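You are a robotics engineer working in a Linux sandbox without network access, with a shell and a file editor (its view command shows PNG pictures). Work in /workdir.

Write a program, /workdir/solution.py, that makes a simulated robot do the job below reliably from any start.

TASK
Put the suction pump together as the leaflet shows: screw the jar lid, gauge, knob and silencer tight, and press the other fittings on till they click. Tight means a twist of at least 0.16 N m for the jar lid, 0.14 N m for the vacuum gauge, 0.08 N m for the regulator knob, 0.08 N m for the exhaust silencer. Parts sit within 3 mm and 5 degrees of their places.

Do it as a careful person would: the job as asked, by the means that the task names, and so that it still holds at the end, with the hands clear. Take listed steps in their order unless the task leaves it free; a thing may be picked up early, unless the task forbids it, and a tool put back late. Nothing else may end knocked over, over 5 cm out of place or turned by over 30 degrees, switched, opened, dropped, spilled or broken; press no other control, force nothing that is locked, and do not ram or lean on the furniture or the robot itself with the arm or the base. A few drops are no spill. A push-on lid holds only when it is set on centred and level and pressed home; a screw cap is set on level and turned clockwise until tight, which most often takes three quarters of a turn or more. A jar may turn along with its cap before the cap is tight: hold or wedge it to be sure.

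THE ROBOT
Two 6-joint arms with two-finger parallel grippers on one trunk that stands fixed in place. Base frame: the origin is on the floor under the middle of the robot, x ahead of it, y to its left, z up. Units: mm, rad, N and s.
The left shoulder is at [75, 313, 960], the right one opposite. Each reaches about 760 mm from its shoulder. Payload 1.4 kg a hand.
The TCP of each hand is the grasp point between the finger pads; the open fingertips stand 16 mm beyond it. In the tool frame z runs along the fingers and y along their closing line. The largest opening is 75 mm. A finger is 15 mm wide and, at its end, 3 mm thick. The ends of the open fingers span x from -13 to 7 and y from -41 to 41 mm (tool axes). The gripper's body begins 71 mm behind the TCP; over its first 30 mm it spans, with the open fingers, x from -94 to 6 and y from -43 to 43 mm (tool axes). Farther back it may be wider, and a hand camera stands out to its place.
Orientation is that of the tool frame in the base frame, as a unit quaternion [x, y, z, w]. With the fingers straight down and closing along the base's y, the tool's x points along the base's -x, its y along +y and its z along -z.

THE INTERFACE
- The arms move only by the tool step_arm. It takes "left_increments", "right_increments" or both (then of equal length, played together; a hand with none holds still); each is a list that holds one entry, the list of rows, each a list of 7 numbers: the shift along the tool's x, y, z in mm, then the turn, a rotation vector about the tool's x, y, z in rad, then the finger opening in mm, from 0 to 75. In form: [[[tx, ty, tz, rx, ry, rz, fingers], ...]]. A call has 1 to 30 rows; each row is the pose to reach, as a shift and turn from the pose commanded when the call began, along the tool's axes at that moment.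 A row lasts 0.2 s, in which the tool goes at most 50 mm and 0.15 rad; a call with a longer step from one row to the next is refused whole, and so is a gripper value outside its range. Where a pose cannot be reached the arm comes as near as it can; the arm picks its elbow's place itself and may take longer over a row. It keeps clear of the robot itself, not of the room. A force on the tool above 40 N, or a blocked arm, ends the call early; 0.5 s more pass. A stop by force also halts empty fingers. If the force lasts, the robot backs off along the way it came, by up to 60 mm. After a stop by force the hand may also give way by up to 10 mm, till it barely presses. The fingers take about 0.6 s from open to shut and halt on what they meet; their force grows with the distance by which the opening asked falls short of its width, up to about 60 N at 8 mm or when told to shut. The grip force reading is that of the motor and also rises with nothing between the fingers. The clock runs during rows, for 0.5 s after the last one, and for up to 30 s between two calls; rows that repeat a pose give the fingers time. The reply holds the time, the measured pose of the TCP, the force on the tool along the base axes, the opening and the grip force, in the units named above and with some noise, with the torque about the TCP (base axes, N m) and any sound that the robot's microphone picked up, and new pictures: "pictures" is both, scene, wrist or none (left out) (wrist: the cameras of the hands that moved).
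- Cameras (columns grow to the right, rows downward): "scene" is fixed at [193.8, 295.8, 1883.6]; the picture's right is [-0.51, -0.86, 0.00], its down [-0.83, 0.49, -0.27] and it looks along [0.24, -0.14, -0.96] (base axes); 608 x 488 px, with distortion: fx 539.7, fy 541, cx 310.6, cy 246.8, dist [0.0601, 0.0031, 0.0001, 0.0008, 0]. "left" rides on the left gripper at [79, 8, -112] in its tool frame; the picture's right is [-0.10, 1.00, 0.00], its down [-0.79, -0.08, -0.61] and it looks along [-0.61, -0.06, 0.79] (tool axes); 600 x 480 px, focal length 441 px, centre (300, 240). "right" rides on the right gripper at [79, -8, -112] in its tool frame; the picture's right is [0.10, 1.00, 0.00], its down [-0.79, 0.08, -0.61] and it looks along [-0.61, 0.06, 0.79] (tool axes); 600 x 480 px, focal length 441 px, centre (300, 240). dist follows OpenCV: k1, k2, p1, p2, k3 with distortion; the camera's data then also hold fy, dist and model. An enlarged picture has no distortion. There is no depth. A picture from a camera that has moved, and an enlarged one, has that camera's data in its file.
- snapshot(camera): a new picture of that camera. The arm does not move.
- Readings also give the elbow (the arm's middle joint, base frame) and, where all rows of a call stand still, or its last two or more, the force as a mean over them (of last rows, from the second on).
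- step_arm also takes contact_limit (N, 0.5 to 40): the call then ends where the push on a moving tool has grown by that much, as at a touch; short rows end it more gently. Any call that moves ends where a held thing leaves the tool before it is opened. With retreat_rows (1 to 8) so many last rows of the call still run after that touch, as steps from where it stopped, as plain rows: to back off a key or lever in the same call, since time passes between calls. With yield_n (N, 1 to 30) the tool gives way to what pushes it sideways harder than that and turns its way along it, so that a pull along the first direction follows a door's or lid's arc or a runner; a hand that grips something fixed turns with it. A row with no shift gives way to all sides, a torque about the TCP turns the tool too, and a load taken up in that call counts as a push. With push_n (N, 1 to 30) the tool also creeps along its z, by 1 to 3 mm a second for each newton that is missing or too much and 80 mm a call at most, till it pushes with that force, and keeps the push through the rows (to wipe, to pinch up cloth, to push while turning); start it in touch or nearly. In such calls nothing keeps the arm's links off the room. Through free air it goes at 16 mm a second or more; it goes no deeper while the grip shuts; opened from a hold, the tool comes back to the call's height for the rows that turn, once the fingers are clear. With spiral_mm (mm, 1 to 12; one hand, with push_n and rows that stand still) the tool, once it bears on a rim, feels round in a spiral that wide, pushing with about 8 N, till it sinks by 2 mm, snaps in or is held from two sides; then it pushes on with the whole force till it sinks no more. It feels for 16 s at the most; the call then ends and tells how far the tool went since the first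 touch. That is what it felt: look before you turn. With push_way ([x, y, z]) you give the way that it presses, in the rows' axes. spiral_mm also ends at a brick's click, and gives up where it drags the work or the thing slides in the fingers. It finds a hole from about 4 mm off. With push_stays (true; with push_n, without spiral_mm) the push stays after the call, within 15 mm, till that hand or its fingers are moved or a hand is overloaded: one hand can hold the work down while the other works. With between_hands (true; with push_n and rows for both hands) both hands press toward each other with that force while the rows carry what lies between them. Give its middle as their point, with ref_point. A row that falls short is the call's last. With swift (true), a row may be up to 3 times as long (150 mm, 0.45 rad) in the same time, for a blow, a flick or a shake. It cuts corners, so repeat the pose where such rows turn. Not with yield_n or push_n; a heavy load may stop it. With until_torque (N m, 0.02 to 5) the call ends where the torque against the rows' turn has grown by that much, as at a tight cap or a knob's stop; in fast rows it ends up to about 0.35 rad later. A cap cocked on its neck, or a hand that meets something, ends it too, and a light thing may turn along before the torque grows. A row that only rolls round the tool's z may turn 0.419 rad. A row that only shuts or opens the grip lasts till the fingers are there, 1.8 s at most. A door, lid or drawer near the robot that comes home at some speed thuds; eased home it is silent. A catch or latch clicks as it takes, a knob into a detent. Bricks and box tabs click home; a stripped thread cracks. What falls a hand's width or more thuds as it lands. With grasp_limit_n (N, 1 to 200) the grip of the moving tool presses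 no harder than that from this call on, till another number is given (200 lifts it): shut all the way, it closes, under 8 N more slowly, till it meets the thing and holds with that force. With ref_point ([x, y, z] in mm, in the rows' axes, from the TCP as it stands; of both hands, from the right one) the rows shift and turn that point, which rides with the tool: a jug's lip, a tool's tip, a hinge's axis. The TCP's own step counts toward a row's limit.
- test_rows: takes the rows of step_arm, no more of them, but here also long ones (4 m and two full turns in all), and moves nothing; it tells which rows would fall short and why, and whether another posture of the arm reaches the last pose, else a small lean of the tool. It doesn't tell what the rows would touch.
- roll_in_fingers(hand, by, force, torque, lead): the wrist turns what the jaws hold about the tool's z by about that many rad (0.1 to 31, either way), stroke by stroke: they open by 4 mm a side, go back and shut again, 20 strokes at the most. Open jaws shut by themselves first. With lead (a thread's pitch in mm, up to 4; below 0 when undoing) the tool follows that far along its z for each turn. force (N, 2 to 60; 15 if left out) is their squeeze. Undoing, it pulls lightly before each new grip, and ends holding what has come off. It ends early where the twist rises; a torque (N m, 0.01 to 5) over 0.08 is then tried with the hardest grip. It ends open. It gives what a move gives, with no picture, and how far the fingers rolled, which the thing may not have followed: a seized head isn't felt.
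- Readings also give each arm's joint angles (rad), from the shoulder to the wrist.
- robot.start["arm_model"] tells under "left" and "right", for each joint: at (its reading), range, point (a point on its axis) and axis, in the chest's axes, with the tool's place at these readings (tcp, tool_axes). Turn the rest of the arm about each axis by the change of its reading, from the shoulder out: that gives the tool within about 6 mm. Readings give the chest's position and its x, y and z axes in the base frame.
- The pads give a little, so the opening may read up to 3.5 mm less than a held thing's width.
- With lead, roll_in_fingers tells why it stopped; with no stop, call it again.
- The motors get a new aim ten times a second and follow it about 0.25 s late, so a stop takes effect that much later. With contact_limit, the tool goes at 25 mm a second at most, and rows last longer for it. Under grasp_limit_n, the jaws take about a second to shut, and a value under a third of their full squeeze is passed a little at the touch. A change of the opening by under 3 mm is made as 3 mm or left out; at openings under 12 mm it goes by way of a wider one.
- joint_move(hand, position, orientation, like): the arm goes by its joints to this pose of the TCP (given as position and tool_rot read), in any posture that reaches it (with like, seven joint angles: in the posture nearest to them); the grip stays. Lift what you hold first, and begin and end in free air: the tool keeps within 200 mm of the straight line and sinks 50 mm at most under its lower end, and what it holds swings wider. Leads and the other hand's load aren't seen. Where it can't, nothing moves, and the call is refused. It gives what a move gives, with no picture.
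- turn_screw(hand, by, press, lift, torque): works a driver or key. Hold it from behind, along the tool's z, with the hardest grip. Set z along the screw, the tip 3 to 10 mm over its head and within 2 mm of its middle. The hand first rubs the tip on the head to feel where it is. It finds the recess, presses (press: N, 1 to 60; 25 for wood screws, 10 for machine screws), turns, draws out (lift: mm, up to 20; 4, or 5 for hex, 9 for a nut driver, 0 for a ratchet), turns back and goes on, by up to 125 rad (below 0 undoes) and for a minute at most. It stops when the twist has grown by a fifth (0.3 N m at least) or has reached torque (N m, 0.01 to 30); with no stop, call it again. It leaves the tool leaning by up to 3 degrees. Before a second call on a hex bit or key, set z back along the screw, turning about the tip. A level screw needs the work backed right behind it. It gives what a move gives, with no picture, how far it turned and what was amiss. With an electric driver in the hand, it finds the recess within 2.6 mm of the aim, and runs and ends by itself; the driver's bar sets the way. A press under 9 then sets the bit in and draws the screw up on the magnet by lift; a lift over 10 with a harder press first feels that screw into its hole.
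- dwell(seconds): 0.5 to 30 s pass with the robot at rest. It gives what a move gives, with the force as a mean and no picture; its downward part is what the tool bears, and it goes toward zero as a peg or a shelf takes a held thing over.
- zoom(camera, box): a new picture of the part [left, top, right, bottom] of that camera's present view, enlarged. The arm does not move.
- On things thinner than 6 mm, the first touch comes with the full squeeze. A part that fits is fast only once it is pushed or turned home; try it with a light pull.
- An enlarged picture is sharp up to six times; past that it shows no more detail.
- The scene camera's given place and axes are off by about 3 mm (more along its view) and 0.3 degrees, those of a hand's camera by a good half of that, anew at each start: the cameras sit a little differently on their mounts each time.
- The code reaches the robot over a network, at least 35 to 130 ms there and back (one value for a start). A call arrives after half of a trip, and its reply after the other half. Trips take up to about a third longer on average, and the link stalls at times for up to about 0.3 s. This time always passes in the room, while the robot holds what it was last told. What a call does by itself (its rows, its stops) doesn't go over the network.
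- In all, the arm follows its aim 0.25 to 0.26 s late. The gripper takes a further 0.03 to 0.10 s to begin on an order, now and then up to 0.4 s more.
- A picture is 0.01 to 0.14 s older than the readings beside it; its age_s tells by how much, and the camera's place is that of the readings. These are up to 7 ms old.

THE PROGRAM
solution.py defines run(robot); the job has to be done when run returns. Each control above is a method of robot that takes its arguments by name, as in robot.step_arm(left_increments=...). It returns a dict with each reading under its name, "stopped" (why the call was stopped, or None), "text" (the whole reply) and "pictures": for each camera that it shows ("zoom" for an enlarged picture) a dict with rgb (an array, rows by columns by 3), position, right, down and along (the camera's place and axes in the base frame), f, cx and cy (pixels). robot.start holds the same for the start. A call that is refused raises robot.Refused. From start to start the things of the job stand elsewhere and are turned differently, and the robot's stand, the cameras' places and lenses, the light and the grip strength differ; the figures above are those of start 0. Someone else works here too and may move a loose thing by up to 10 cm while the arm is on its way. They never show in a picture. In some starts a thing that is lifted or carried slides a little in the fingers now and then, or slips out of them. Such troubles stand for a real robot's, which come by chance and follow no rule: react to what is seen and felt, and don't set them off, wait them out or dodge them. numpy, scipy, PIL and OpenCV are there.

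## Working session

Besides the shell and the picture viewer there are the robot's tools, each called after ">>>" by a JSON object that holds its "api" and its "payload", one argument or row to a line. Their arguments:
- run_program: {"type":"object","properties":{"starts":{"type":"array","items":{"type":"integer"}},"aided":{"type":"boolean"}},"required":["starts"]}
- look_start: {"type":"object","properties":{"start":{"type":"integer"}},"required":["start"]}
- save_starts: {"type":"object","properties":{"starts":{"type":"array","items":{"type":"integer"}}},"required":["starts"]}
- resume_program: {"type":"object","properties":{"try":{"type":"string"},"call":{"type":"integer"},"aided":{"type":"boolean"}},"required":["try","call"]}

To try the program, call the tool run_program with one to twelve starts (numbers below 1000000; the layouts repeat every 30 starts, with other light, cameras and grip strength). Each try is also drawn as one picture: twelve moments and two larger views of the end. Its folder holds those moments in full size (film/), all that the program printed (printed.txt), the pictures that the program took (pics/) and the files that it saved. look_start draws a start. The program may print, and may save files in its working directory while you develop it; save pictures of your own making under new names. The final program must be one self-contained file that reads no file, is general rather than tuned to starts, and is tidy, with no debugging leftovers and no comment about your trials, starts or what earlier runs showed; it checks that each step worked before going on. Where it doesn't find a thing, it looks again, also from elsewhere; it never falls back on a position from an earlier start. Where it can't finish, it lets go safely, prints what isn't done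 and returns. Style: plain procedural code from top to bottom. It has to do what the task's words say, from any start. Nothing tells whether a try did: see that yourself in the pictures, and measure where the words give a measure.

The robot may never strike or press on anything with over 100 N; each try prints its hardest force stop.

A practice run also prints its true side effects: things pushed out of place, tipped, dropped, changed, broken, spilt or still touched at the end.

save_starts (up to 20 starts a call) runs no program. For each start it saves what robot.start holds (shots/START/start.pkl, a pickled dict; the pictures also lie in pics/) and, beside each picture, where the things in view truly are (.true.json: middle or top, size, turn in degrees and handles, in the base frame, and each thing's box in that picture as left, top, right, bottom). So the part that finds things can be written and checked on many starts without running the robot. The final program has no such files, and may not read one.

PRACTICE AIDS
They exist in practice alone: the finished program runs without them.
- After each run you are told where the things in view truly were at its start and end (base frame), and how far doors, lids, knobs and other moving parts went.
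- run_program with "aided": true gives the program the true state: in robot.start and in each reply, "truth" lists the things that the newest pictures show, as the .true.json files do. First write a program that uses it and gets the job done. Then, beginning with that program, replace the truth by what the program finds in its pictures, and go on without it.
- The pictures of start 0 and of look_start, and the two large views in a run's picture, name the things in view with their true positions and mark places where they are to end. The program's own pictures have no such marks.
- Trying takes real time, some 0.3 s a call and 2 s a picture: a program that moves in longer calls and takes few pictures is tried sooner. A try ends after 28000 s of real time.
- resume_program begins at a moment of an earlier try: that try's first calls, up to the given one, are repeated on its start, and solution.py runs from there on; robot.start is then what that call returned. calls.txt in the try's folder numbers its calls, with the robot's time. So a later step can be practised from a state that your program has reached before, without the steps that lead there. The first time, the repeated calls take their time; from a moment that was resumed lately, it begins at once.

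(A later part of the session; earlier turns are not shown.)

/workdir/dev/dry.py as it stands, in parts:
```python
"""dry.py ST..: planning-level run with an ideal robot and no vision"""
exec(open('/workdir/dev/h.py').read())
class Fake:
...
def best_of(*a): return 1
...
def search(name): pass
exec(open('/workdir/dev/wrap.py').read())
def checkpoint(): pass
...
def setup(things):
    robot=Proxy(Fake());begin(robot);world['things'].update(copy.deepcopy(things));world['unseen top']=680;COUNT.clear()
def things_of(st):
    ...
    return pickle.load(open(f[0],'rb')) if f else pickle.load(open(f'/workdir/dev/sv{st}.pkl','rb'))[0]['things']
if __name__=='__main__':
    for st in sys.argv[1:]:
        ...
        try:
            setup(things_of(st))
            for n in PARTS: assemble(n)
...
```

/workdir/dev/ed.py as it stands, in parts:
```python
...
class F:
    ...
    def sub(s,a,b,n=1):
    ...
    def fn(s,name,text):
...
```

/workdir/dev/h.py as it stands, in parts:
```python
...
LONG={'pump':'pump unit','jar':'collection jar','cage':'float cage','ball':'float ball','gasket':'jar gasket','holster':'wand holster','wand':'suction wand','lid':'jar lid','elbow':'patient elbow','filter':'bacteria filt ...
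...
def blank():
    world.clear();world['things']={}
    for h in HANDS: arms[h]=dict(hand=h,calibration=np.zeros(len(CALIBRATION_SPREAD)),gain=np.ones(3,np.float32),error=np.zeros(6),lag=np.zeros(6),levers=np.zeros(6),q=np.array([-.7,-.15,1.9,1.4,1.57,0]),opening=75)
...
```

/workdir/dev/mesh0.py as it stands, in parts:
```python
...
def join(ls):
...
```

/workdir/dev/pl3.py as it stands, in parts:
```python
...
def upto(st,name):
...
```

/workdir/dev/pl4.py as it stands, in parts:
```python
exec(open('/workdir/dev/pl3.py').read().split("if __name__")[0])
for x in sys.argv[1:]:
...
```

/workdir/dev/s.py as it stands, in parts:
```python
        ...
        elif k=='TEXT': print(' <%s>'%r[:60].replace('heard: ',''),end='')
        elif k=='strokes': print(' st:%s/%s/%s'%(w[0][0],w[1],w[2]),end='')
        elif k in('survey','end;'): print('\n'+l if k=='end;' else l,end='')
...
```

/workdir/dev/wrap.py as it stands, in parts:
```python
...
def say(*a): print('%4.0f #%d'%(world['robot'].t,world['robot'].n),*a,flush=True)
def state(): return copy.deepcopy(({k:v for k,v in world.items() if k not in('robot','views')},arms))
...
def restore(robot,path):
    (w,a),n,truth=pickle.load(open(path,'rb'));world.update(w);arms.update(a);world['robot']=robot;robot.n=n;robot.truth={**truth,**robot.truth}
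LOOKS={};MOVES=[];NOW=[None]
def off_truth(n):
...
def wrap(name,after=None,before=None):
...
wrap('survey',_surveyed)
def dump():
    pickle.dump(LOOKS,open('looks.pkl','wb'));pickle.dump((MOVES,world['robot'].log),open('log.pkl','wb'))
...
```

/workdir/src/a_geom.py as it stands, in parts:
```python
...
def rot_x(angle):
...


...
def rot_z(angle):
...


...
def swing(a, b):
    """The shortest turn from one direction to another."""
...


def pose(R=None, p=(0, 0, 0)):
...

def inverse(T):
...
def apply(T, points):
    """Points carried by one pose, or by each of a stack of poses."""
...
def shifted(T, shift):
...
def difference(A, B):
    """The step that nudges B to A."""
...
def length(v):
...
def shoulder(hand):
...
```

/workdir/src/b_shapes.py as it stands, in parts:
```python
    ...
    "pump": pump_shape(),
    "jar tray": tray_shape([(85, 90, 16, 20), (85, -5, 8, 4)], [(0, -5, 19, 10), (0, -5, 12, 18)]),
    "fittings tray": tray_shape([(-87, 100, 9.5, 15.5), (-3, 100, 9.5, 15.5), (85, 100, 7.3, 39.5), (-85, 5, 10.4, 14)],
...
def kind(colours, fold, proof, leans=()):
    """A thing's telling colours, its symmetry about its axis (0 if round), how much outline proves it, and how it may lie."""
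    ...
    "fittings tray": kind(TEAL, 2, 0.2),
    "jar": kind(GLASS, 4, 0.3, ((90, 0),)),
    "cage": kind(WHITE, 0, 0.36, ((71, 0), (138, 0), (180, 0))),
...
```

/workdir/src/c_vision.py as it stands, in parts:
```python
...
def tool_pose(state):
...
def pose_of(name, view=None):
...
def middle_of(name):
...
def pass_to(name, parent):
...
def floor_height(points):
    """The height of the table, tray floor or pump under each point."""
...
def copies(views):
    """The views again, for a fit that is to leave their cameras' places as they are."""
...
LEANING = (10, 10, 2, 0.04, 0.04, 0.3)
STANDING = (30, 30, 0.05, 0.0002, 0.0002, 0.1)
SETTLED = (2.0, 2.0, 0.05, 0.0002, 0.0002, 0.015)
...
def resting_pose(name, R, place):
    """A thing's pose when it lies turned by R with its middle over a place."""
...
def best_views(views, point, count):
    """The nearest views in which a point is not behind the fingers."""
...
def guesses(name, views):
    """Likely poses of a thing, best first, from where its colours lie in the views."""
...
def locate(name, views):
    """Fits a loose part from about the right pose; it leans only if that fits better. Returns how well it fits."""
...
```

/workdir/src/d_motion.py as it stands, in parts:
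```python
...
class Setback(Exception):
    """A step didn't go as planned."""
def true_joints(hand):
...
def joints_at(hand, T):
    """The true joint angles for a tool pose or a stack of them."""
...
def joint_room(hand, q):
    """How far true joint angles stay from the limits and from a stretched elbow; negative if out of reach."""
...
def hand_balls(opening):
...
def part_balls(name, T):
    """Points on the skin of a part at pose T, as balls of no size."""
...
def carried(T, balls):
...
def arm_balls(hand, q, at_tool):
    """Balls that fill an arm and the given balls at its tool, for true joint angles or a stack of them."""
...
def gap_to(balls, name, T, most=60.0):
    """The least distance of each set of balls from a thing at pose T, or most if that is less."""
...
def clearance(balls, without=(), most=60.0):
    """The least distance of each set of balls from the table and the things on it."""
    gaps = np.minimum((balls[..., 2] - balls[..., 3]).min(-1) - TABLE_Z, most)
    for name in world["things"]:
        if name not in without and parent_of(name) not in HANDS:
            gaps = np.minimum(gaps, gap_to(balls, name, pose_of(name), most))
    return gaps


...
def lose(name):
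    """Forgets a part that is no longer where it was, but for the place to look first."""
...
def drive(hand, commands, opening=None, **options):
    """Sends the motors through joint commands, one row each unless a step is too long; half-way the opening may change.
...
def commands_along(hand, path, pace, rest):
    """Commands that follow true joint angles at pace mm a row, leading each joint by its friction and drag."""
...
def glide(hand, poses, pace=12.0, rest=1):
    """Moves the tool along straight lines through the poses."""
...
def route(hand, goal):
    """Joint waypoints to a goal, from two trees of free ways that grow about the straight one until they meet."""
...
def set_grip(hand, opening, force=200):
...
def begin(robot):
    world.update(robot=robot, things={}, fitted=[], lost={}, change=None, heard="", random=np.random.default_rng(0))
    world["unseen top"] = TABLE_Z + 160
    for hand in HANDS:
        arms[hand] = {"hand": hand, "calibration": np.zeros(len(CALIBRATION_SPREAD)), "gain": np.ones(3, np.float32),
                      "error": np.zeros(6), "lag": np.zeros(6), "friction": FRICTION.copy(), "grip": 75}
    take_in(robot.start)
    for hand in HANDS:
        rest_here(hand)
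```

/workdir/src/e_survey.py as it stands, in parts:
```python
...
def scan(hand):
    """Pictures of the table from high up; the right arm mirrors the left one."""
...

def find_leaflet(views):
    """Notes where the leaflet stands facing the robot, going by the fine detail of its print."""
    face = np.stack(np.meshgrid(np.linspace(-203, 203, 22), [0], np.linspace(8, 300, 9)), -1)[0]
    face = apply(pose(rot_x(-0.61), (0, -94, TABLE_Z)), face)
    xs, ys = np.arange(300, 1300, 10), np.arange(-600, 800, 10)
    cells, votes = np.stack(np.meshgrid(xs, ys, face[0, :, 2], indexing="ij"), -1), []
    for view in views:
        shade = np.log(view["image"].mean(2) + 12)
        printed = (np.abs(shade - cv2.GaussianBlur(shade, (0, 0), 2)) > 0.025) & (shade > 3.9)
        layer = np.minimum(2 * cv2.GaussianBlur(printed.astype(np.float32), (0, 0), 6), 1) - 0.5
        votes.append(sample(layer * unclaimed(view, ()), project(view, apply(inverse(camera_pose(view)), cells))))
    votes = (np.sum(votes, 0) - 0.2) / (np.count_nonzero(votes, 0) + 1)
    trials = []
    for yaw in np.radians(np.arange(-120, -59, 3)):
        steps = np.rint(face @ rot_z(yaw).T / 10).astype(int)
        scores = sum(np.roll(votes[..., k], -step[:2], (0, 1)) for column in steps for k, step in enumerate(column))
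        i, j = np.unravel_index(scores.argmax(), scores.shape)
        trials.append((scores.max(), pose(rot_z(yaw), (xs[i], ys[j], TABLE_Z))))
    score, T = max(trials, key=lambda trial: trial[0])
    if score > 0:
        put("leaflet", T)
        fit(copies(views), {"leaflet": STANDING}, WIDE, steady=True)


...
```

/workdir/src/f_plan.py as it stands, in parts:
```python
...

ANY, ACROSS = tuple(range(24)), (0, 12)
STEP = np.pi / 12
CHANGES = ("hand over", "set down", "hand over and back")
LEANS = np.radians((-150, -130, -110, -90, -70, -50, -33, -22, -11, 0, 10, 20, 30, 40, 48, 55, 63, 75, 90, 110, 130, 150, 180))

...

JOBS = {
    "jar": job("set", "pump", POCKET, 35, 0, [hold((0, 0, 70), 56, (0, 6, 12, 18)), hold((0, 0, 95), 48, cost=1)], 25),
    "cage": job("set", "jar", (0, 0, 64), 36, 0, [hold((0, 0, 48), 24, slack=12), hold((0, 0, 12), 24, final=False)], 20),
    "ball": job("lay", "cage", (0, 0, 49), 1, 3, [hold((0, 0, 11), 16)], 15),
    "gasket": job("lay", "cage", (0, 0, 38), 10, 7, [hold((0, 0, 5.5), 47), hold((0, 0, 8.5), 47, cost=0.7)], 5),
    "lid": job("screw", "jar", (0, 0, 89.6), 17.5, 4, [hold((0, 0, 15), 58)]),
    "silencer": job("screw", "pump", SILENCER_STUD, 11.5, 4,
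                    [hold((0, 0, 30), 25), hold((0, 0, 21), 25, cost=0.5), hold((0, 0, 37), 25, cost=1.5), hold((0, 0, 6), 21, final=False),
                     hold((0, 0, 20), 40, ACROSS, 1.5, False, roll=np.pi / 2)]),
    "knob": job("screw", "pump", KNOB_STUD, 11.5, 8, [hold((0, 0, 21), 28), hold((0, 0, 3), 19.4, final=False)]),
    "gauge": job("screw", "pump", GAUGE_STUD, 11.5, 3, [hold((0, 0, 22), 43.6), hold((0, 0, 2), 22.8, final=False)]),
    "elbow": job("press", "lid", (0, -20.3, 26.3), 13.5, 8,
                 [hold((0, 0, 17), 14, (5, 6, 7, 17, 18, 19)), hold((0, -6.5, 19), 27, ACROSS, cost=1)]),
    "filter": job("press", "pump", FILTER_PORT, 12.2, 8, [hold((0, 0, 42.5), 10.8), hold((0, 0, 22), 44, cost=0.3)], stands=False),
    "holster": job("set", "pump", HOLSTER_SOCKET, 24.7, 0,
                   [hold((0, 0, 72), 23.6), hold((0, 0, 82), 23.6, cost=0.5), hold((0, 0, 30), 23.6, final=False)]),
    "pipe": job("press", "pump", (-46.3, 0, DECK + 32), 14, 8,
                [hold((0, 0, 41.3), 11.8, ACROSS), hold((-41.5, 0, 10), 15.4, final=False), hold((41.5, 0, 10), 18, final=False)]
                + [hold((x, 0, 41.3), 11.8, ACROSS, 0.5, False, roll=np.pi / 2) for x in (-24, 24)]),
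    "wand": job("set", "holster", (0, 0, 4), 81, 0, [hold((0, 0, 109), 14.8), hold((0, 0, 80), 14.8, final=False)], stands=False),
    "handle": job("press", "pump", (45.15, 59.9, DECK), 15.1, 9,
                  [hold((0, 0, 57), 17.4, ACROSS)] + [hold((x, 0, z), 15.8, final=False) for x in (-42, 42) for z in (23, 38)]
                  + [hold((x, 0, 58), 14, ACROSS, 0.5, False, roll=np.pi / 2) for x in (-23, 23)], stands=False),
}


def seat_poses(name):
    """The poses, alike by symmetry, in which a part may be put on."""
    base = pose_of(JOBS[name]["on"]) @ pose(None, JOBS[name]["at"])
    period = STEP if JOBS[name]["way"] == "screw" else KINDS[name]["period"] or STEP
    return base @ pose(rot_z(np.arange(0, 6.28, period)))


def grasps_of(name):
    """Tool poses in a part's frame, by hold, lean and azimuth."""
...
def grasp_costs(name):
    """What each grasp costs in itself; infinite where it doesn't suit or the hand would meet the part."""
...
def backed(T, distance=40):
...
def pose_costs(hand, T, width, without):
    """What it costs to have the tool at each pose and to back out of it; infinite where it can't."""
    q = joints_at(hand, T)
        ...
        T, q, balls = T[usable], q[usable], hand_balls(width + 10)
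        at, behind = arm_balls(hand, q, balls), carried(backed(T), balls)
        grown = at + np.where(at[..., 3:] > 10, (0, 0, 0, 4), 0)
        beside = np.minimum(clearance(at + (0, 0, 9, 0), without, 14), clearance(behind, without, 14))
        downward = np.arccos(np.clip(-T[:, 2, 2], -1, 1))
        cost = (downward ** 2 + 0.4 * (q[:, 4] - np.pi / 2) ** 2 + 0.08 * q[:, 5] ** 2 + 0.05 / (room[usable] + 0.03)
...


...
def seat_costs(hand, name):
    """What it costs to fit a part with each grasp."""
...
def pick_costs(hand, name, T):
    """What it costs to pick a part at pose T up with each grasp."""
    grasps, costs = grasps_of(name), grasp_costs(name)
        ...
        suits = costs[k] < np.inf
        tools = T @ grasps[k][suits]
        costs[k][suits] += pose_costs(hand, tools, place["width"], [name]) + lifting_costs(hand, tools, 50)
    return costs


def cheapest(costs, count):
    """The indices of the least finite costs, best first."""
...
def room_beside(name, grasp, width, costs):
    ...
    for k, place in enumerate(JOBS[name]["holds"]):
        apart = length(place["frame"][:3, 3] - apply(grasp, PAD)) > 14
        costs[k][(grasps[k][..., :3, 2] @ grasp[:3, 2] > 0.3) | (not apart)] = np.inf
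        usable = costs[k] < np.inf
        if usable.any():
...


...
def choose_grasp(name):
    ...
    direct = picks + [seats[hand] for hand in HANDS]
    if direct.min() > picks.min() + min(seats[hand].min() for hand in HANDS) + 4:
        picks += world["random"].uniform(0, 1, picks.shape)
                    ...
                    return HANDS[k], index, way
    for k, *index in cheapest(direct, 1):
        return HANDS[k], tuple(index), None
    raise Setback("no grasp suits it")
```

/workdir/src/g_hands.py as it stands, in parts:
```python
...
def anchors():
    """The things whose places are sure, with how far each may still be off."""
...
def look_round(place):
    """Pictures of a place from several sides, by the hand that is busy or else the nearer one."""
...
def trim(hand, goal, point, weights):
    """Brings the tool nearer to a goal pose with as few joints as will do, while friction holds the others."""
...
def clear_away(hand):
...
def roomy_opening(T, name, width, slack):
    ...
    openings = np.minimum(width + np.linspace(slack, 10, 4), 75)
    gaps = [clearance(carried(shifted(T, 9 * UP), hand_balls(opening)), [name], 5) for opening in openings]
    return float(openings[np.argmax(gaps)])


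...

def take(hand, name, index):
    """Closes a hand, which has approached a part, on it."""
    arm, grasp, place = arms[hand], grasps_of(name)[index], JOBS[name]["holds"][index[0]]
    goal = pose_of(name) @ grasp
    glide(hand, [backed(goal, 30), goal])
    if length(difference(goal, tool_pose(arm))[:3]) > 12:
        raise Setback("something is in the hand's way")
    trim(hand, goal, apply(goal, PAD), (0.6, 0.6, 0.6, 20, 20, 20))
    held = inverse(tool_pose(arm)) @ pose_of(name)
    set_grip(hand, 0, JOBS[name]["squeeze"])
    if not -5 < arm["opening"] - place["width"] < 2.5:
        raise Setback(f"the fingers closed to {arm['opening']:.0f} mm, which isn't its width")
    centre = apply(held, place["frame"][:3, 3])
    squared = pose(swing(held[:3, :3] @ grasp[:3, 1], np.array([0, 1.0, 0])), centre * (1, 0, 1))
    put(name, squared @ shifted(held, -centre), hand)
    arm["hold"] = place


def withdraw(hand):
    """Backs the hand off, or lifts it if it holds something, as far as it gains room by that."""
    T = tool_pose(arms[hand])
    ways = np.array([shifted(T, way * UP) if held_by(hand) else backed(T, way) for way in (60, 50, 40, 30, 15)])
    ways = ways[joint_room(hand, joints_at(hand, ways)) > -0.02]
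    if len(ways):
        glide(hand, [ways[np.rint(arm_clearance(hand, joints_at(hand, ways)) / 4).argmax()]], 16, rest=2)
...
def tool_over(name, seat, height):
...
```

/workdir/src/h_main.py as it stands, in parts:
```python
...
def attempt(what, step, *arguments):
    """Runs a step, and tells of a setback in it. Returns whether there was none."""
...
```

```bash
cd /workdir && python - <<'E'
exec(open('dev/ed.py').read())
with F('b') as f:
    f.sub("[(0, -5, 19, 10), (0, -5, 12, 18)]","[(0, -5, 19, 10), (0, -5, 12, 18), (60.3, -95, 3.2, 12)]")
with F('d') as f:
    f.sub('''    """The least distance of each set of balls from the table and the things on it."""
    gaps = np.minimum((balls[..., 2] - balls[..., 3]).min(-1) - TABLE_Z, most)
''','''    """The least distance of each set of balls from the table, the wall on its left and the things on it."""
    gaps = np.minimum((np.minimum(balls[..., 2] - TABLE_Z, world["wall"] - balls[..., 1]) - balls[..., 3]).min(-1), most)
''')
    f.sub('''change=None, heard="",''','''change=None, heard="", wall=630,''')
with F('e') as f:
    f.sub('''    find_leaflet(views)
''','''    world["wall"] = pose_of("jar tray")[1, 3] + 290
    find_leaflet(views)
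''')
with F('/workdir/dev/dry.py') as f:
    f.sub("world['unseen top']=680;","world['unseen top']=680;world['wall']=pose_of('jar tray')[1,3]+290;")
with F('/workdir/dev/wrap.py') as f:
    f.sub("world['robot']=robot;robot.n=n;","world.setdefault('wall',pose_of('jar tray')[1,3]+290);world['robot']=robot;robot.n=n;")
with F('/workdir/dev/h.py') as f:
    f.sub("world['things']={}","world['things']={};world['wall']=900")
E
cat > dev/far.py <<'E'
exec(open('/workdir/dev/dry.py').read().split("if __name__")[0])
P=[(487,197,84),(488,46,144),(493,-3,-87),(513,153,-150),(524,-1,-12),(518,47,18),(484,79,173),(382,15,172),(404,151,36),(585,19,161),(507,21,-164),(346,140,-90),(529,104,84),(415,39,152),(443,102,-101),(427,141,159),(435,71,18),(437,19,171),(431,28,21),(445,160,-83)]
def test(x,y,yaw,lidyaw=None):
    setup(things_of(0));world['things'].clear();world['wall']=900;put('pump',pose(rot_z(np.radians(yaw)),(x,y,740)));out=[]
    for n in PARTS:
        d=[length((seat_poses(n)[0][:3,3]-shoulder(h))[:2]) for h in HANDS]
        c=[seat_costs(h,n) for h in HANDS] if min(d)>560 else None
        if c: out.append('%s %d:%s'%(n[:4],min(d),'/'.join('%.0f'%k.min() if k.min()<np.inf else '-' for k in c)))
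        S=seat_poses(n);T=S[0]
        if n=='lid': T=S[np.argmin(S[:,0,1])]
        put(n,T);pass_to(n,JOBS[n]['on'])
    print((x,y,yaw),*out,flush=True)
if __name__=='__main__':
    for p in (P if len(sys.argv)<2 else eval(sys.argv[1])): test(*p)
E
export OMP_NUM_THREADS=1 OPENBLAS_NUM_THREADS=1; python dev/far.py > /tmp/o1 & python dev/far.py "[(x,20,a) for x in (560,590) for a in range(0,360,45)]" > /tmp/o2; wait; cat /tmp/o1 /tmp/o2
```

```text
(487, 197, 84)
(488, 46, 144) jar 579:1/1 cage 579:1/1 ball 579:1/1 gask 579:1/1 lid 579:1/1 elbo 595:1/1
(493, -3, -87)
(513, 153, -150) hols 593:-/3 wand 593:-/3
(524, -1, -12) sile 648:1/1 gaug 603:-/1 hand 578:1/-
(518, 47, 18) sile 587:1/- knob 585:1/1 gaug 625:1/1
(484, 79, 173) jar 561:1/2 cage 561:1/1 ball 561:1/1 gask 561:1/2 lid 561:1/1 elbo 580:1/2 hols 601:2/1 wand 601:1/1
(382, 15, 172)
(404, 151, 36)
(585, 19, 161) jar 673:3/2 cage 673:2/2 ball 673:2/2 gask 673:2/2 lid 673:-/2 elbo 691:-/- filt 600:1/1 hols 655:-/2 pipe 641:2/- wand 655:3/1
(507, 21, -164) jar 589:1/1 cage 589:1/1 ball 589:1/1 gask 589:1/2 lid 589:1/1 elbo 607:1/2 hols 643:-/2 wand 643:-/1
(346, 140, -90)
(529, 104, 84)
(415, 39, 152)
(443, 102, -101)
(427, 141, 159)
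(435, 71, 18)
(437, 19, 171) elbo 565:1/1
(431, 28, 21)
(445, 160, -83)
(560, 20, 0) sile 659:1/- knob 602:1/1 gaug 663:-/1 filt 568:1/1 hand 587:1/-
(560, 20, 45) sile 589:1/4 knob 631:1/1 gaug 647:1/- filt 571:1/1
(560, 20, 90) knob 600:1/1 gaug 570:1/- elbo 569:2/1 filt 575:1/1 pipe 570:-/2
(560, 20, 135) jar 618:2/1 cage 618:1/1 ball 618:1/1 gask 618:2/2 lid 618:1/1 elbo 636:3/2 filt 577:1/1 hols 577:2/1 pipe 605:2/- wand 577:1/1
(560, 20, 180) jar 651:2/2 cage 651:1/2 ball 651:1/2 gask 651:2/2 lid 651:1/2 elbo 669:3/6 filt 577:1/1 hols 667:-/2 pipe 613:2/2 wand 667:-/1
(560, 20, 225) jar 602:1/3 cage 602:1/2 ball 602:1/2 gask 602:2/2 lid 602:1/3 elbo 621:1/- filt 574:1/1 hols 661:-/- pipe 587:-/2 wand 661:-/4 hand 566:-/1
(560, 20, 270) sile 565:1/1 filt 570:1/1 hols 578:3/- wand 578:2/- hand 623:-/5
(560, 20, 315) sile 648:-/1 gaug 584:1/1 filt 568:1/1 hand 634:-/-
(590, 20, 0) sile 687:1/- knob 628:2/1 gaug 690:-/2 filt 595:1/1 hand 615:-/-
(590, 20, 45) sile 618:1/- knob 658:1/3 gaug 675:2/- filt 598:1/1 pipe 574:-/1
(590, 20, 90) jar 578:2/1 cage 578:1/1 ball 578:1/1 gask 578:2/1 lid 578:1/1 knob 628:1/1 gaug 599:1/- elbo 597:3/1 filt 601:1/1 pipe 596:-/3
(590, 20, 135) jar 645:3/1 cage 645:2/1 ball 645:2/1 gask 645:2/2 lid 645:3/1 knob 580:1/1 elbo 664:-/3 filt 604:1/1 hols 605:3/1 pipe 631:2/- wand 605:2/1
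(590, 20, 180) jar 678:3/3 cage 678:2/2 ball 678:2/2 gask 678:2/2 lid 678:2/3 elbo 696:-/6 filt 603:1/1 hols 694:-/2 pipe 640:2/2 wand 694:-/2
(590, 20, 225) jar 630:1/4 cage 630:1/3 ball 630:1/3 gask 630:2/3 lid 630:1/- elbo 650:2/- filt 600:1/1 hols 690:-/- pipe 614:-/3 wand 690:-/- hand 593:-/1
(590, 20, 270) jar 563:1/2 cage 563:1/2 ball 563:1/2 gask 563:1/2 lid 563:1/2 sile 593:1/1 elbo 582:1/4 filt 597:1/1 hols 607:3/- pipe 579:3/- wand 607:2/- hand 650:-/5
(590, 20, 315) sile 675:-/1 knob 581:1/1 gaug 612:2/1 filt 594:1/1 hand 661:-/-
```

```bash
cd /workdir && cat dev/pl3.py; python - <<'E'
exec(open('dev/ed.py').read())
with F('f') as f:
    a=f.s.index('JOBS = {');b=f.s.index('def seat_poses')
    f.s=f.s[:a]+'''JOBS = {
    "jar": job("set", "pump", POCKET, 35, 0,
               [hold((0, 0, 70), 56, SQUARE), hold((0, 0, 95), 48, cost=1), spare((0, 0, 18), 56, SQUARE)], 25),
    "cage": job("set", "jar", (0, 0, 64), 36, 0,
                [hold((0, 0, 48), 24, slack=12), spare((0, 0, 10), 24), spare((0, 0, 22), 24), spare((0, 0, 36), 48)], 20),
    "ball": job("lay", "cage", (0, 0, 49), 1, 3, [hold((0, 0, 13), 14)], 15),
    "gasket": job("lay", "cage", (0, 0, 38), 10, 7, [hold((0, 0, 5.5), 47), hold((0, 0, 8.5), 47, cost=0.7)], 5),
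    "lid": job("screw", "jar", (0, 0, 89.6), 17.5, 4, [hold((0, 0, 15), 58), hold((0, 0, 22), 58, cost=1), spare((0, 0, 6), 58)]),
    "silencer": job("screw", "pump", SILENCER_STUD, 11.5, 4,
                    [hold((0, 0, 30), 25), hold((0, 0, 21), 25, cost=0.5), hold((0, 0, 37), 25, cost=1.5), spare((0, 0, 4), 22),
                     spare((0, 0, 20), 40, ACROSS, 1.5, rolled=True)]),
    "knob": job("screw", "pump", KNOB_STUD, 11.5, 8,
                [hold((0, 0, 21), 28), hold((0, 0, 26), 28, cost=1.5), spare((0, 0, 3), 19.4), spare((0, 0, 16), 28)]),
    "gauge": job("screw", "pump", GAUGE_STUD, 11.5, 3,
                 [hold((0, 0, 22), 43.6), hold((0, 0, 27), 43.6, cost=1.5), spare((0, 0, 2), 22.8), spare((0, 0, 17), 43.6)]),
    "elbow": job("press", "lid", (0, -20.3, 26.3), 13.5, 8,
                 [hold((0, 0, 17), 14, (5, 6, 7, 17, 18, 19)), hold((0, 0, 23), 14, (5, 6, 7, 17, 18, 19), 1),
                  hold((0, -6.5, 19), 27, ACROSS, 1), spare((0, 0, 2), 14), spare((0, 0, 13), 26, ACROSS, 1, rolled=True),
                  spare((0, -16, 19), 8.5, cost=1, rolled=True)]),
    "filter": job("press", "pump", FILTER_PORT, 12.2, 8,
                  [hold((0, 0, 42.5), 10.8), hold((0, 0, 22), 44, cost=0.3), spare((0, 0, 3), 11.8)], stands=False),
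    "holster": job("set", "pump", HOLSTER_SOCKET, 24.7, 0,
                   [hold((0, 0, 72), 23.6), hold((0, 0, 82), 23.6, cost=0.5), spare((0, 0, 14), 23.6), spare((0, 0, 36), 23.6)]),
    "pipe": job("press", "pump", (-46.3, 0, DECK + 32), 14, 8,
                [hold((0, 0, 41.3), 11.8, ACROSS), spare((-41.5, 0, 10), 15.4), spare((41.5, 0, 10), 18)]
                + [spare((x, 0, 41.3), 11.8, ACROSS, 0.5, rolled=True) for x in (-24, 24)]),
    "wand": job("set", "holster", (0, 0, 4), 81, 0, [hold((0, 0, 109), 14.8), spare((0, 0, 80), 14.8)], stands=False),
    "handle": job("press", "pump", (45.15, 59.9, DECK), 15.1, 9,
                  [hold((0, 0, 57), 17.4, ACROSS)] + [spare((x, 0, z), 15.8) for x in (-42, 42) for z in (23, 38)]
                  + [spare((x, 0, 58), 14, ACROSS, 0.5, rolled=True) for x in (-23, 23)], stands=False),
}


'''+f.s[b:]
    f.sub("ANY, ACROSS = tuple(range(24)), (0, 12)","ANY, SQUARE, ACROSS = tuple(range(24)), (0, 6, 12, 18), (0, 12)")
    f.fn('hold','''
def hold(at, width, sides=ANY, cost=0.0, slack=26):
    """A place for the pads by which a part can be fitted, with the azimuths (in steps) that suit it."""
    return {"frame": pose(None, at), "width": width, "sides": list(sides), "cost": cost, "final": True, "slack": slack}


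def spare(at, width, sides=ANY, cost=0.0, rolled=False):
    """A hold that is only good for moving a part; rolled, the fingers close along its axis."""
    return {**hold(at, width, sides, cost), "frame": pose(rot_x(rolled * np.pi / 2), at), "final": False}
''')
    f.sub('''        apart = length(place["frame"][:3, 3] - apply(grasp, PAD)) > 14
        costs[k][(grasps[k][..., :3, 2] @ grasp[:3, 2] > 0.3) | (not apart)] = np.inf
''','''        costs[k][grasps[k][..., :3, 2] @ grasp[:3, 2] > 0.3] = np.inf
''')
    f.sub('''        at, behind = arm_balls(hand, q, balls), carried(backed(T), balls)
        grown = at + np.where(at[..., 3:] > 10, (0, 0, 0, 4), 0)
''','''        at, behind = arm_balls(hand, q, balls), carried(backed(T), balls)
        shut = carried(T, hand_balls(width)[balls[:, 2] > 5])
        grown = np.concatenate([shut, at + np.where(at[..., 3:] > 10, (0, 0, 0, 4), 0)], -2)
''')
    f.sub('''    for k, *index in cheapest(direct, 1):
        return HANDS[k], tuple(index), None
    raise''','''    for k, *index in cheapest(direct, 1):
        return HANDS[k], tuple(index), None
    for k, *index in cheapest(picks + easiest, 1):
        return HANDS[k], tuple(index), "set down"
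    raise''')
    f.sub('''    if direct.min() > picks.min() + min(seats[hand].min() for hand in HANDS) + 4:''','''    easiest = min(seats[hand].min() for hand in HANDS)
    if direct.min() > picks.min() + easiest + 4:''')
with F('b') as f:
    f.sub('kind(GLASS, 4, 0.3, ((90, 0),))','kind(GLASS, 4, 0.3, ((90, 0),))')
E
cat > dev/drop.py <<'E'
"""drop.py seed part,part ST..: planning-level recovery of dropped parts"""
exec(open('/workdir/dev/pl3.py').read().split("if __name__")[0])
import io,contextlib,zlib
def dropped(st,n,seed):
    upto(st,n);rng=np.random.default_rng([seed,st,PARTS.index(n)]);a=middle_of(n);b=seat_poses(n)[0][:3,3]
    while True:
        k=rng.integers(len(KINDS[n]['rests']))
        if k==0 and len(KINDS[n]['rests'])>1 and (rng.uniform()<0.7 or not JOBS[n]['stands']): continue
        p=a+(b-a)*rng.uniform()+rng.normal(size=3)*35
        T=resting_pose(n,rot_z(rng.uniform(0,6.3))@KINDS[n]['rests'][k],p)
        if clearance(part_balls(n,T),[n])>-0.7 and np.ptp(floor_height(apply(T,SHAPES[n]['corners'])))<1: put(n,T);return k
if __name__=='__main__':
    seed=int(sys.argv[1])
    for n in (PARTS if sys.argv[2]=='all' else sys.argv[2].split(',')):
        print(n,end=': ')
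        for st in map(int,sys.argv[3:]):
            k=dropped(st,n,seed);buf=io.StringIO();t0=time.time()
            with contextlib.redirect_stdout(buf):
                try:
                    for i in range(10):
                        if n in world['fitted'] or not attempt(n,advance,n): break
                except Exception as e: print('EXC',repr(e))
            print('%d/%d:%s'%(st,k,i-3 if n in world['fitted'] else '!'+buf.getvalue().splitlines()[-1].split(': ')[-1][:14]+'@%d'%i)+('(%ds)'%(time.time()-t0) if time.time()-t0>25 else ''),end=' ',flush=True)
        print()
E
export OMP_NUM_THREADS=1 OPENBLAS_NUM_THREADS=1; timeout 570 python dev/drop.py 0 jar,cage,ball,gasket,lid,silencer,knob,gauge 0 1 2 3 4 7 8 11 13 > /tmp/o1 2>&1 & timeout 570 python dev/drop.py 0 elbow,filter,holster,pipe,wand,handle 0 1 2 3 4 7 8 11 13 > /tmp/o2 2>&1; wait; cat /tmp/o1 /tmp/o2
```

```text
exec(open('/workdir/dev/h.py').read())
def upto(st,name):
    blank();w,a,_=pickle.load(open(f'dev/sv{st}.pkl','rb'));world.update(w);arms.update(a);world['unseen top']=680
    for n in PARTS:
        if n==name: break
        put(n,pose(None,JOBS[n]['at'] if n!='ball' else (0,0,3)),JOBS[n]['on'])
if __name__=='__main__':
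  for x in sys.argv[1:]:
    st,n=x.split(':');upto(int(st),n)
    print(x,pose_of(n)[:3,3].round(),'z',pose_of(n)[:3,2].round(2),'x',pose_of(n)[:3,0].round(2),'seat',seat_poses(n)[0][:3,3].round(),round(np.degrees(heading(pose_of('pump')))),[(m,round(float(gap_to(part_balls(n,pose_of(n)),m,pose_of(m))))) for m in world['things'] if m!=n and m not in TRAYS and gap_to(part_balls(n,pose_of(n)),m,pose_of(m))<25])
    for h in HANDS:
        S=seat_costs(h,n);P=pick_costs(h,n,pose_of(n))
        f=lambda C:[(k,np.degrees(LEANS[(C[k]<np.inf).any(1)]).round().astype(int).tolist()) for k in range(len(C)) if (C[k]<np.inf).any()]
        print('  ',h,'seat',f(S),'pick',f(P))
jar: Traceback (most recent call last):
  File "/workdir/dev/drop.py", line 23, in <module>
    print('%d/%d:%s'%(st,k,i-3 if n in world['fitted'] else '!'+buf.getvalue().splitlines()[-1].split(': ')[-1][:14]+'@%d'%i)+('(%ds)'%(time.time()-t0) if time.time()-t0>25 else ''),end=' ',flush=True)
                                       ~~~~~^^^^^^^^^^
KeyError: 'fitted'
elbow: Traceback (most recent call last):
  File "/workdir/dev/drop.py", line 23, in <module>
    print('%d/%d:%s'%(st,k,i-3 if n in world['fitted'] else '!'+buf.getvalue().splitlines()[-1].split(': ')[-1][:14]+'@%d'%i)+('(%ds)'%(time.time()-t0) if time.time()-t0>25 else ''),end=' ',flush=True)
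                                       ~~~~~^^^^^^^^^^
KeyError: 'fitted'
```

```bash
cd /workdir && python - <<'E'
exec(open('dev/ed.py').read())
with F('/workdir/dev/pl3.py') as f:
    f.sub("exec(open('/workdir/dev/h.py').read())","exec(open('/workdir/dev/dry.py').read().split('if __na'+'me')[0])")
    f.sub("blank();w,a,_=pickle.load(open(f'dev/sv{st}.pkl','rb'));world.update(w);arms.update(a);world['unseen top']=680","setup(things_of(st))")
    f.sub("JOBS[n]['on'])\n","JOBS[n]['on']);world['fitted'].append(n)\n")
E
export OMP_NUM_THREADS=1 OPENBLAS_NUM_THREADS=1; timeout 570 python dev/drop.py 0 jar,cage,ball,gasket,lid,silencer,knob,gauge 0 1 2 3 4 7 8 11 13 > /tmp/o1 2>&1 & timeout 570 python dev/drop.py 0 elbow,filter,holster,pipe,wand,handle 0 1 2 3 4 7 8 11 13 > /tmp/o2 2>&1; wait; cat /tmp/o1 /tmp/o2
```

```text
jar: 0/1:1 1/1:0 2/1:1 3/0:0 4/1:0 7/0:0 8/0:0 11/1:0 13/1:1 
cage: 0/3:1 1/3:1 2/3:1 3/3:3(76s) 4/3:1 7/3:1 8/3:1 11/2:1 13/3:1 
ball: 0/0:0 1/0:!no grasp suits@0 2/0:0 3/0:0 4/0:0 7/0:0 8/0:!no grasp suits@0 11/0:0 13/0:0 
gasket: 0/0:0 1/0:2 2/0:0 3/0:0 4/0:0 7/0:0 8/0:0 11/0:0 13/0:0 
lid: 0/1:0 1/1:0 2/0:0 3/2:3(93s) 4/3:1 7/4:1 8/1:0 11/2:1 13/2:1 
silencer: 0/2:1 1/2:1 2/2:1 3/1:0 4/2:1 7/2:1 8/2:1 11/2:1 13/1:0 
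knob: 0/2:!no grasp suits@0 1/1:0 2/2:0 3/3:1 4/2:0 7/0:0 8/2:1 11/1:0 13/3:1 
gauge: 0/2:0 1/1:0 2/1:0 3/1:0 4/1:2 7/1:0 8/1:1 11/3:1 13/3:1 
elbow: 0/0:0 1/2:!  79 #43 look @9(52s) 2/3:1 3/1:!no grasp suits@0 4/2:!no grasp suits@0 7/1:!no grasp suits@0 8/2:!no grasp suits@0 11/1:!no grasp suits@0 13/1:!no grasp suits@0 
filter: 0/1:0 1/1:0 2/1:0 3/1:0 4/1:0 7/2:1 8/1:0 11/2:1 13/1:0 
holster: 0/0:0 1/0:0 2/0:0 3/1:!no grasp suits@0 4/1:1 7/1:1 8/1:1 11/1:0 13/1:2 
pipe: 0/0:0 1/1:1 2/0:0 3/1:1 4/0:1 7/1:1 8/2:1 11/2:1 13/1:1 
wand: 0/1:!no grasp suits@0 1/1:1 2/1:1 3/1:!no grasp suits@0 4/1:1 7/1:1 8/1:0 11/1:1 13/1:2 
handle: 0/2:1 1/1:1 2/1:2(59s) 3/1:1 4/2:1 7/1:1 8/2:1 11/1:1 13/2:1 
```

```bash
cd /workdir && python - <<'E'
exec(open('dev/ed.py').read())
with F('f') as f:
    f.sub('''        tools = T @ grasps[k][suits]
''','''        tools = backed(T @ grasps[k][suits], SHALLOWER)
''')
    f.sub('''STEP = np.pi / 12
''','''STEP = np.pi / 12
SHALLOWER = 3
''')
    f.sub('''"""What it costs to pick a part at pose T up with each grasp."""''','''"""What it costs to pick a part at pose T up with each grasp, which may be a little shallower if need be."""''')
    f.sub("[hold((0, 0, 5.5), 47), hold((0, 0, 8.5), 47, cost=0.7)]","[hold((0, 0, 5.5), 47)]")
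with F('g') as f:
    f.sub('''    gaps = [clearance(carried(shifted(T, 9 * UP), hand_balls(opening)), [name], 5) for opening in openings]
    return float(openings[np.argmax(gaps)])''','''    balls = np.array([carried(T, hand_balls(opening)) for opening in openings])
    gaps = clearance(balls + (0, 0, 9, 0), [name], 5) + clearance(balls, [name], 0)
    return float(openings[np.argmax(gaps + openings / 12)])''')
    f.fn('take','''
def take(hand, name, index):
    """Closes a hand, which has approached a part, on it; a little farther back if the fingers catch more than that."""
    arm, grasp, place = arms[hand], grasps_of(name)[index], JOBS[name]["holds"][index[0]]
    goal, wide = pose_of(name) @ grasp, arm["grip"]
    goal = backed(goal, np.clip(-0.5 - clearance(carried(goal, hand_balls(wide)), [name]), 0, SHALLOWER))
    glide(hand, [backed(goal, 30), goal])
    if length(difference(goal, tool_pose(arm))[:3]) > 12:
        raise Setback("something is in the hand's way")
    for back in (0, 2, 4):
        if back:
            set_grip(hand, wide)
        trim(hand, backed(goal, back), apply(goal, PAD), (0.6, 0.6, 1.2 if name == "ball" else 0.6, 20, 20, 20))
        held = inverse(tool_pose(arm)) @ pose_of(name)
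        set_grip(hand, 0, JOBS[name]["squeeze"])
        if arm["opening"] < place["width"] + 2.4:
            break
    if not -5 < arm["opening"] - place["width"] < 2.4:
        raise Setback(f"the fingers closed to {arm['opening']:.0f} mm, which isn't its width")
    centre = apply(held, place["frame"][:3, 3])
    squared = pose(swing(held[:3, :3] @ grasp[:3, 1], np.array([0, 1.0, 0])), centre * (1, 0, 1))
    put(name, squared @ shifted(held, -centre), hand)
    arm["hold"] = place
''')
E
cat > dev/why.py <<'E'
"""why.py seed st:name ..."""
exec(open('/workdir/dev/drop.py').read().split("\nif __name")[0])
for x in sys.argv[2:]:
    st,n=x.split(':');dropped(int(st),n,int(sys.argv[1])) if sys.argv[1]!='-' else upto(int(st),n)
    B=part_balls(n,pose_of(n));B=B[B[:,2]>B[:,2].min()+5]+(0,0,0,0)
    print(x,middle_of(n).round(),'z',pose_of(n)[:3,2].round(2),[(m,round(float(gap_to(B,m,pose_of(m))))) for m in world['things'] if m!=n and gap_to(B,m,pose_of(m))<40],end=' ')
    for h in HANDS:
        S=seat_costs(h,n);P=pick_costs(h,n,pose_of(n))
        print(h[0],'seat',(S<np.inf).sum((1,2)),'pick',(P<np.inf).sum((1,2)),end=' ')
    print()
E
python dev/why.py 0 1:ball 8:ball 0:knob 3:elbow 4:elbow 7:elbow 8:elbow 11:elbow 13:elbow 3:holster 0:wand 3:wand
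```

```text
1:ball [577.  97. 748.] z [0. 0. 1.] [('pump', 7)] l seat [552] pick [0] r seat [552] pick [0] 
8:ball [321. 143. 769.] z [0. 0. 1.] [('pump', 5), ('jar', 9)] l seat [552] pick [0] r seat [552] pick [0] 
0:knob [489. -27. 758.] z [-0.66 -0.75  0.  ] [('fittings tray', 5), ('filter', -1)] l seat [168 192   0   0] pick [0 0 0 0] r seat [0 0 0 0] pick [0 0 0 0] 
3:elbow [462. 248. 746.] z [-0.51 -0.86  0.  ] [('pump', 21)] l seat [23 21  4  0  0  0] pick [0 0 0 2 0 0] r seat [0 0 0 0 0 0] pick [0 0 0 0 0 0] 
4:elbow [298. 250. 746.] z [0.18 0.98 0.  ] [('jar tray', 2)] l seat [32 31  8  0  0  0] pick [0 0 0 0 0 0] r seat [27 27  9  0  0  0] pick [0 0 0 0 0 0] 
7:elbow [407. 144. 746.] z [-0.83 -0.56  0.  ] [('pump', 34)] l seat [19 19  5  0  0  0] pick [0 0 0 2 0 0] r seat [22 22  4  0  0  0] pick [0 0 0 0 0 0] 
8:elbow [303. 191. 746.] z [-0.05  1.    0.  ] [('pump', 4)] l seat [26 27 17  0  0  0] pick [0 0 0 0 0 0] r seat [23 22  8  0  0  0] pick [0 0 0 0 0 0] 
11:elbow [274. 352. 750.] z [0.6 0.8 0. ] [('jar tray', 5)] l seat [22 22 16  0  0  0] pick [0 0 0 0 1 0] r seat [2 2 3 0 0 0] pick [0 0 0 0 0 0] 
13:elbow [297. 201. 746.] z [-0.84 -0.55  0.  ] [('jar tray', 7)] l seat [7 6 4 0 0 0] pick [0 0 0 0 1 0] r seat [21 20  3  0  0  0] pick [0 0 0 0 0 0] 
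3:holster [677. 523. 752.] z [-0.42  0.91  0.  ] [] l seat [0 0 0 0] pick [0 0 0 0] r seat [ 0 24  0  0] pick [0 0 0 0] 
0:wand [490. -86. 751.] z [-0.79 -0.62  0.  ] [('fittings tray', 3), ('handle', 27)] l seat [336   0] pick [3 3] r seat [216   0] pick [3 3] 
3:wand [651.  87. 747.] z [0.91 0.42 0.  ] [('pump', 37), ('leaflet', 15)] l seat [0 0] pick [0 0] r seat [24  0] pick [0 0] 
```

```bash
cd /workdir && cat > /tmp/a.py <<'E'
exec(open('/workdir/dev/drop.py').read().split("\nif __name")[0])
dropped(7,'elbow',0);n='elbow';h='left'
G=grasps_of(n);C=grasp_costs(n);print(pose_of(n))
for k,pl in enumerate(JOBS[n]['holds']):
    T=backed(pose_of(n)@G[k],3)
    for i,j in zip(*np.nonzero((T[...,2,2]<-0.9)&(np.abs(T[...,2,1])<0.3)&(C[k]<np.inf))):
        q=joints_at(h,T[i,j]);r=joint_room(h,q)
        if r<0: continue
        at=arm_balls(h,q,hand_balls(pl['width']+10))
        print(k,round(np.degrees(LEANS[i])),j,'room %.2f'%r,'floor %.1f'%((at[:,2]-at[:,3]).min()-740),[(m,round(float(gap_to(at,m,pose_of(m))),1)) for m in world['things'] if m!=n and gap_to(at,m,pose_of(m))<5])
E
python /tmp/a.py
```

```text
[[  0.11   0.55  -0.83 421.63]
 [ -0.17  -0.81  -0.56 145.67]
 [ -0.98   0.2    0.   747.01]
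 [  0.     0.     0.     1.  ]]
2 -110 12 room 0.72 floor -4.1 []
2 -90 12 room 1.10 floor -3.2 [('gauge', -1.0)]
2 -70 12 room 0.85 floor -5.2 [('pump', -27.9), ('gauge', -16.9)]
2 75 0 room 0.11 floor -3.9 [('pump', -48.7), ('knob', -0.4), ('gauge', -4.2)]
3 -110 11 room 0.34 floor 0.2 []
3 -110 12 room 0.65 floor -1.6 []
3 -90 11 room 0.70 floor 1.2 [('pump', 4.1), ('knob', -14.2)]
3 -90 12 room 1.06 floor -0.6 []
3 -70 11 room 1.00 floor -0.8 [('pump', -23.9), ('knob', -9.8), ('gauge', -13.3)]
3 -70 12 room 0.91 floor -2.6 [('pump', -26.6), ('gauge', -15.5)]
4 -110 12 room 0.55 floor 1.5 [('pump', -28.3), ('lid', -8.1), ('jar', -1.2)]
4 -90 12 room 1.05 floor 0.7 [('pump', -24.5)]
```

```bash
cd /workdir && python - <<'E'
exec(open('dev/ed.py').read())
with F('c') as f:
    f.sub('''STANDING = (30''','''TUMBLED = (10, 10, 10, 0.3, 0.3, 0.5)
STANDING = (30''')
    f.fn('find','''
def find(name, views, fallen=False):
    """Searches the views for a loose part and notes where it is; a fallen one may lie anyhow. Returns whether it was found."""
    world["things"].pop(name, None)
    results = []
    for T in guesses(name, views)[:12]:
        put(name, T)
        trials = [(locate(name, views), pose_of(name))]
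        near = best_views(views, middle_of(name), 4)
        if fallen and len(near) > 2 and trials[0][0] > 0.08:
            trials.append((best_of(name, [T, pose_of(name)], near, TUMBLED, WIDE) - 0.08, pose_of(name)))
        del world["things"][name]
        results += [(share, T) for share, T in trials if clearance(np.c_[[apply(T, SHAPES[name]["middle"])], 0], TRAYS) > 5]
        if len(results) > 2 + 4 * fallen and max(share for share, _ in results) > KINDS[name]["proof"] + 0.15:
            break
    share, T = max(results, key=lambda item: item[0], default=(0, None))
    if share > KINDS[name]["proof"]:
        put(name, T)
    return name in world["things"]
''')
with F('g') as f:
    f.fn('search','''
def settle(views):
    """Fits the views to the pump and the trays, after finding anew any of these that isn't where it was."""
    for name, (share, count) in fit(copies(views), dict.fromkeys(LANDMARKS, FIXED)).items():
        if count > 100 and share < 0.7 * KINDS[name]["proof"]:
            near = [T for T in guesses(name, views)[:3] if length(difference(T, pose_of(name)) * (1, 1, 1, 0, 0, 100)) < 150]
            best_of(name, [pose_of(name)] + near, views, STANDING, WIDEST)
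    fit(views, anchors())


def search(name):
    """Looks for a thing round the place where it was last, and then all over the table."""
    place = world["lost"].pop(name, None)
    world["unseen top"] = TABLE_Z + 100
    try:
        views = [] if place is None else look_round(place)
        settle(views)
        if name == "pump" or (views and find(name, views, fallen=True)):
            return
        for hand in HANDS:
            clear_away(OTHER[hand])
            views += scan(hand)
        settle(views)
        find(name, views, fallen=True)
    finally:
        world["unseen top"] = TABLE_Z - 60
''')
with F('/workdir/dev/wrap.py') as f:
    f.sub('''def dump():''','''def _found(r,x,name,views,fallen=False):
    if fallen:
        R=world['robot'];pickle.dump((name,[{**v,'image':v['image'].astype(np.float16)} for v in views],x,R.truth),open(f'find_{R.n}.pkl','wb'))
        t=R.truth.get(LONG[name],{});say('found',r,len(views),off_truth(name),t.get('centre'),t.get('tilt'))
wrap('find',_found,lambda *a,**k:state())
def dropping(names):
    """practice only: open the fingers part of the way to the seat"""
    f=put_on;left=set(names);rng=np.random.default_rng(1)
    def g(hand,name,seat):
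        if name not in left: return f(hand,name,seat)
        left.remove(name);a=true_joints(hand);way=np.array([a]+route(hand,joints_at(hand,tool_over(name,seat,JOBS[name]['entry']+22))))
        way=np.vstack([np.linspace(u,v,10) for u,v in zip(way,way[1:])]);way=way[1:2+int(rng.uniform(0.1,0.75)*len(way))]
        drive(hand,commands_along(hand,way,38,0));set_grip(hand,min(arms[hand]['opening']+25,75));lose(name);raise Setback('TEST DROP')
    globals()['put_on']=g
def dump():''')
with F('/workdir/dev/s.py') as f:
    f.sub("        elif k=='strokes'","        elif k=='found': print(' {%s}'%re.sub(r' +',' ',r).replace('.0',''),end='')\n        elif k=='strokes'")
E
grep -n "knob" runs/dry1_/o.txt | head; export OMP_NUM_THREADS=1 OPENBLAS_NUM_THREADS=1; python dev/dry.py 0 1 2 3 4 & python dev/dry.py 7 8 9 11 13; wait; python dev/s.py dry | grep '##\|!\|end\|File\|Error' | cut -c1-250
```

```text
81: 229 #101 == knob None
86: 241 #106 == knob right
92:knob: the way is out of the right arm's reach
93: 253 #110 == knob right
99:knob: the way is out of the right arm's reach
100: 264 #114 == knob right
106:knob: the way is out of the right arm's reach
107: 274 #118 == knob right
113:knob: the way is out of the right arm's reach
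114: 284 #122 == knob right
## dry0_
  File "/workdir/dev/dry.py", line 51, in <module>
  File "/workdir/src/h_main.py", line 91, in assemble
  File "/workdir/src/h_main.py", line 78, in attempt
    step(*arguments) !abort!
 319 #117 end; real 24 ['gasket', 'lid', 'silencer', 'knob', 'gauge', 'elbow', 'filter', 'holster', 'pipe', 'wand', 'handle']
## dry11_
  File "/workdir/dev/dry.py", line 51, in <module>
  File "/workdir/src/h_main.py", line 91, in assemble
  File "/workdir/src/h_main.py", line 78, in attempt
    step(*arguments) !abort!
 293 #117 end; real 14 ['gasket', 'lid', 'silencer', 'knob', 'gauge', 'elbow', 'filter', 'holster', 'pipe', 'wand', 'handle']
## dry13_
  File "/workdir/dev/dry.py", line 51, in <module>
  File "/workdir/src/h_main.py", line 91, in assemble
  File "/workdir/src/h_main.py", line 78, in attempt
    step(*arguments) !abort!
 303 #115 end; real 14 ['gasket', 'lid', 'silencer', 'knob', 'gauge', 'elbow', 'filter', 'holster', 'pipe', 'wand', 'handle']
## dry1_
  File "/workdir/dev/dry.py", line 51, in <module>
  File "/workdir/src/h_main.py", line 91, in assemble
  File "/workdir/src/h_main.py", line 78, in attempt
    step(*arguments) !abort!
 305 #115 end; real 12 ['gasket', 'lid', 'silencer', 'knob', 'gauge', 'elbow', 'filter', 'holster', 'pipe', 'wand', 'handle']
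## dry2_
  File "/workdir/dev/dry.py", line 51, in <module>
  File "/workdir/src/h_main.py", line 91, in assemble
  File "/workdir/src/h_main.py", line 78, in attempt
    step(*arguments) !abort!
 286 #115 end; real 16 ['gasket', 'lid', 'silencer', 'knob', 'gauge', 'elbow', 'filter', 'holster', 'pipe', 'wand', 'handle']
## dry3_
  File "/workdir/dev/dry.py", line 51, in <module>
  File "/workdir/src/h_main.py", line 91, in assemble
  File "/workdir/src/h_main.py", line 78, in attempt
    step(*arguments) !abort!
 285 #112 end; real 12 ['gasket', 'lid', 'silencer', 'knob', 'gauge', 'elbow', 'filter', 'holster', 'pipe', 'wand', 'handle']
## dry4_
  File "/workdir/dev/dry.py", line 51, in <module>
  File "/workdir/src/h_main.py", line 91, in assemble
  File "/workdir/src/h_main.py", line 78, in attempt
    step(*arguments) !abort!
 280 #113 end; real 28 ['gasket', 'lid', 'silencer', 'knob', 'gauge', 'elbow', 'filter', 'holster', 'pipe', 'wand', 'handle']
## dry7_
  File "/workdir/dev/dry.py", line 51, in <module>
  File "/workdir/src/h_main.py", line 91, in assemble
  File "/workdir/src/h_main.py", line 78, in attempt
    step(*arguments) !abort!
 281 #112 end; real 20 ['gasket', 'lid', 'silencer', 'knob', 'gauge', 'elbow', 'filter', 'holster', 'pipe', 'wand', 'handle']
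## dry8_
  File "/workdir/dev/dry.py", line 51, in <module>
  File "/workdir/src/h_main.py", line 91, in assemble
  File "/workdir/src/h_main.py", line 78, in attempt
    step(*arguments) !abort!
 299 #116 end; real 18 ['gasket', 'lid', 'silencer', 'knob', 'gauge', 'elbow', 'filter', 'holster', 'pipe', 'wand', 'handle']
## dry9_
  File "/workdir/dev/dry.py", line 51, in <module>
  File "/workdir/src/h_main.py", line 91, in assemble
  File "/workdir/src/h_main.py", line 78, in attempt
    step(*arguments) !abort!
 302 #116 end; real 12 ['gasket', 'lid', 'silencer', 'knob', 'gauge', 'elbow', 'filter', 'holster', 'pipe', 'wand', 'handle']
```

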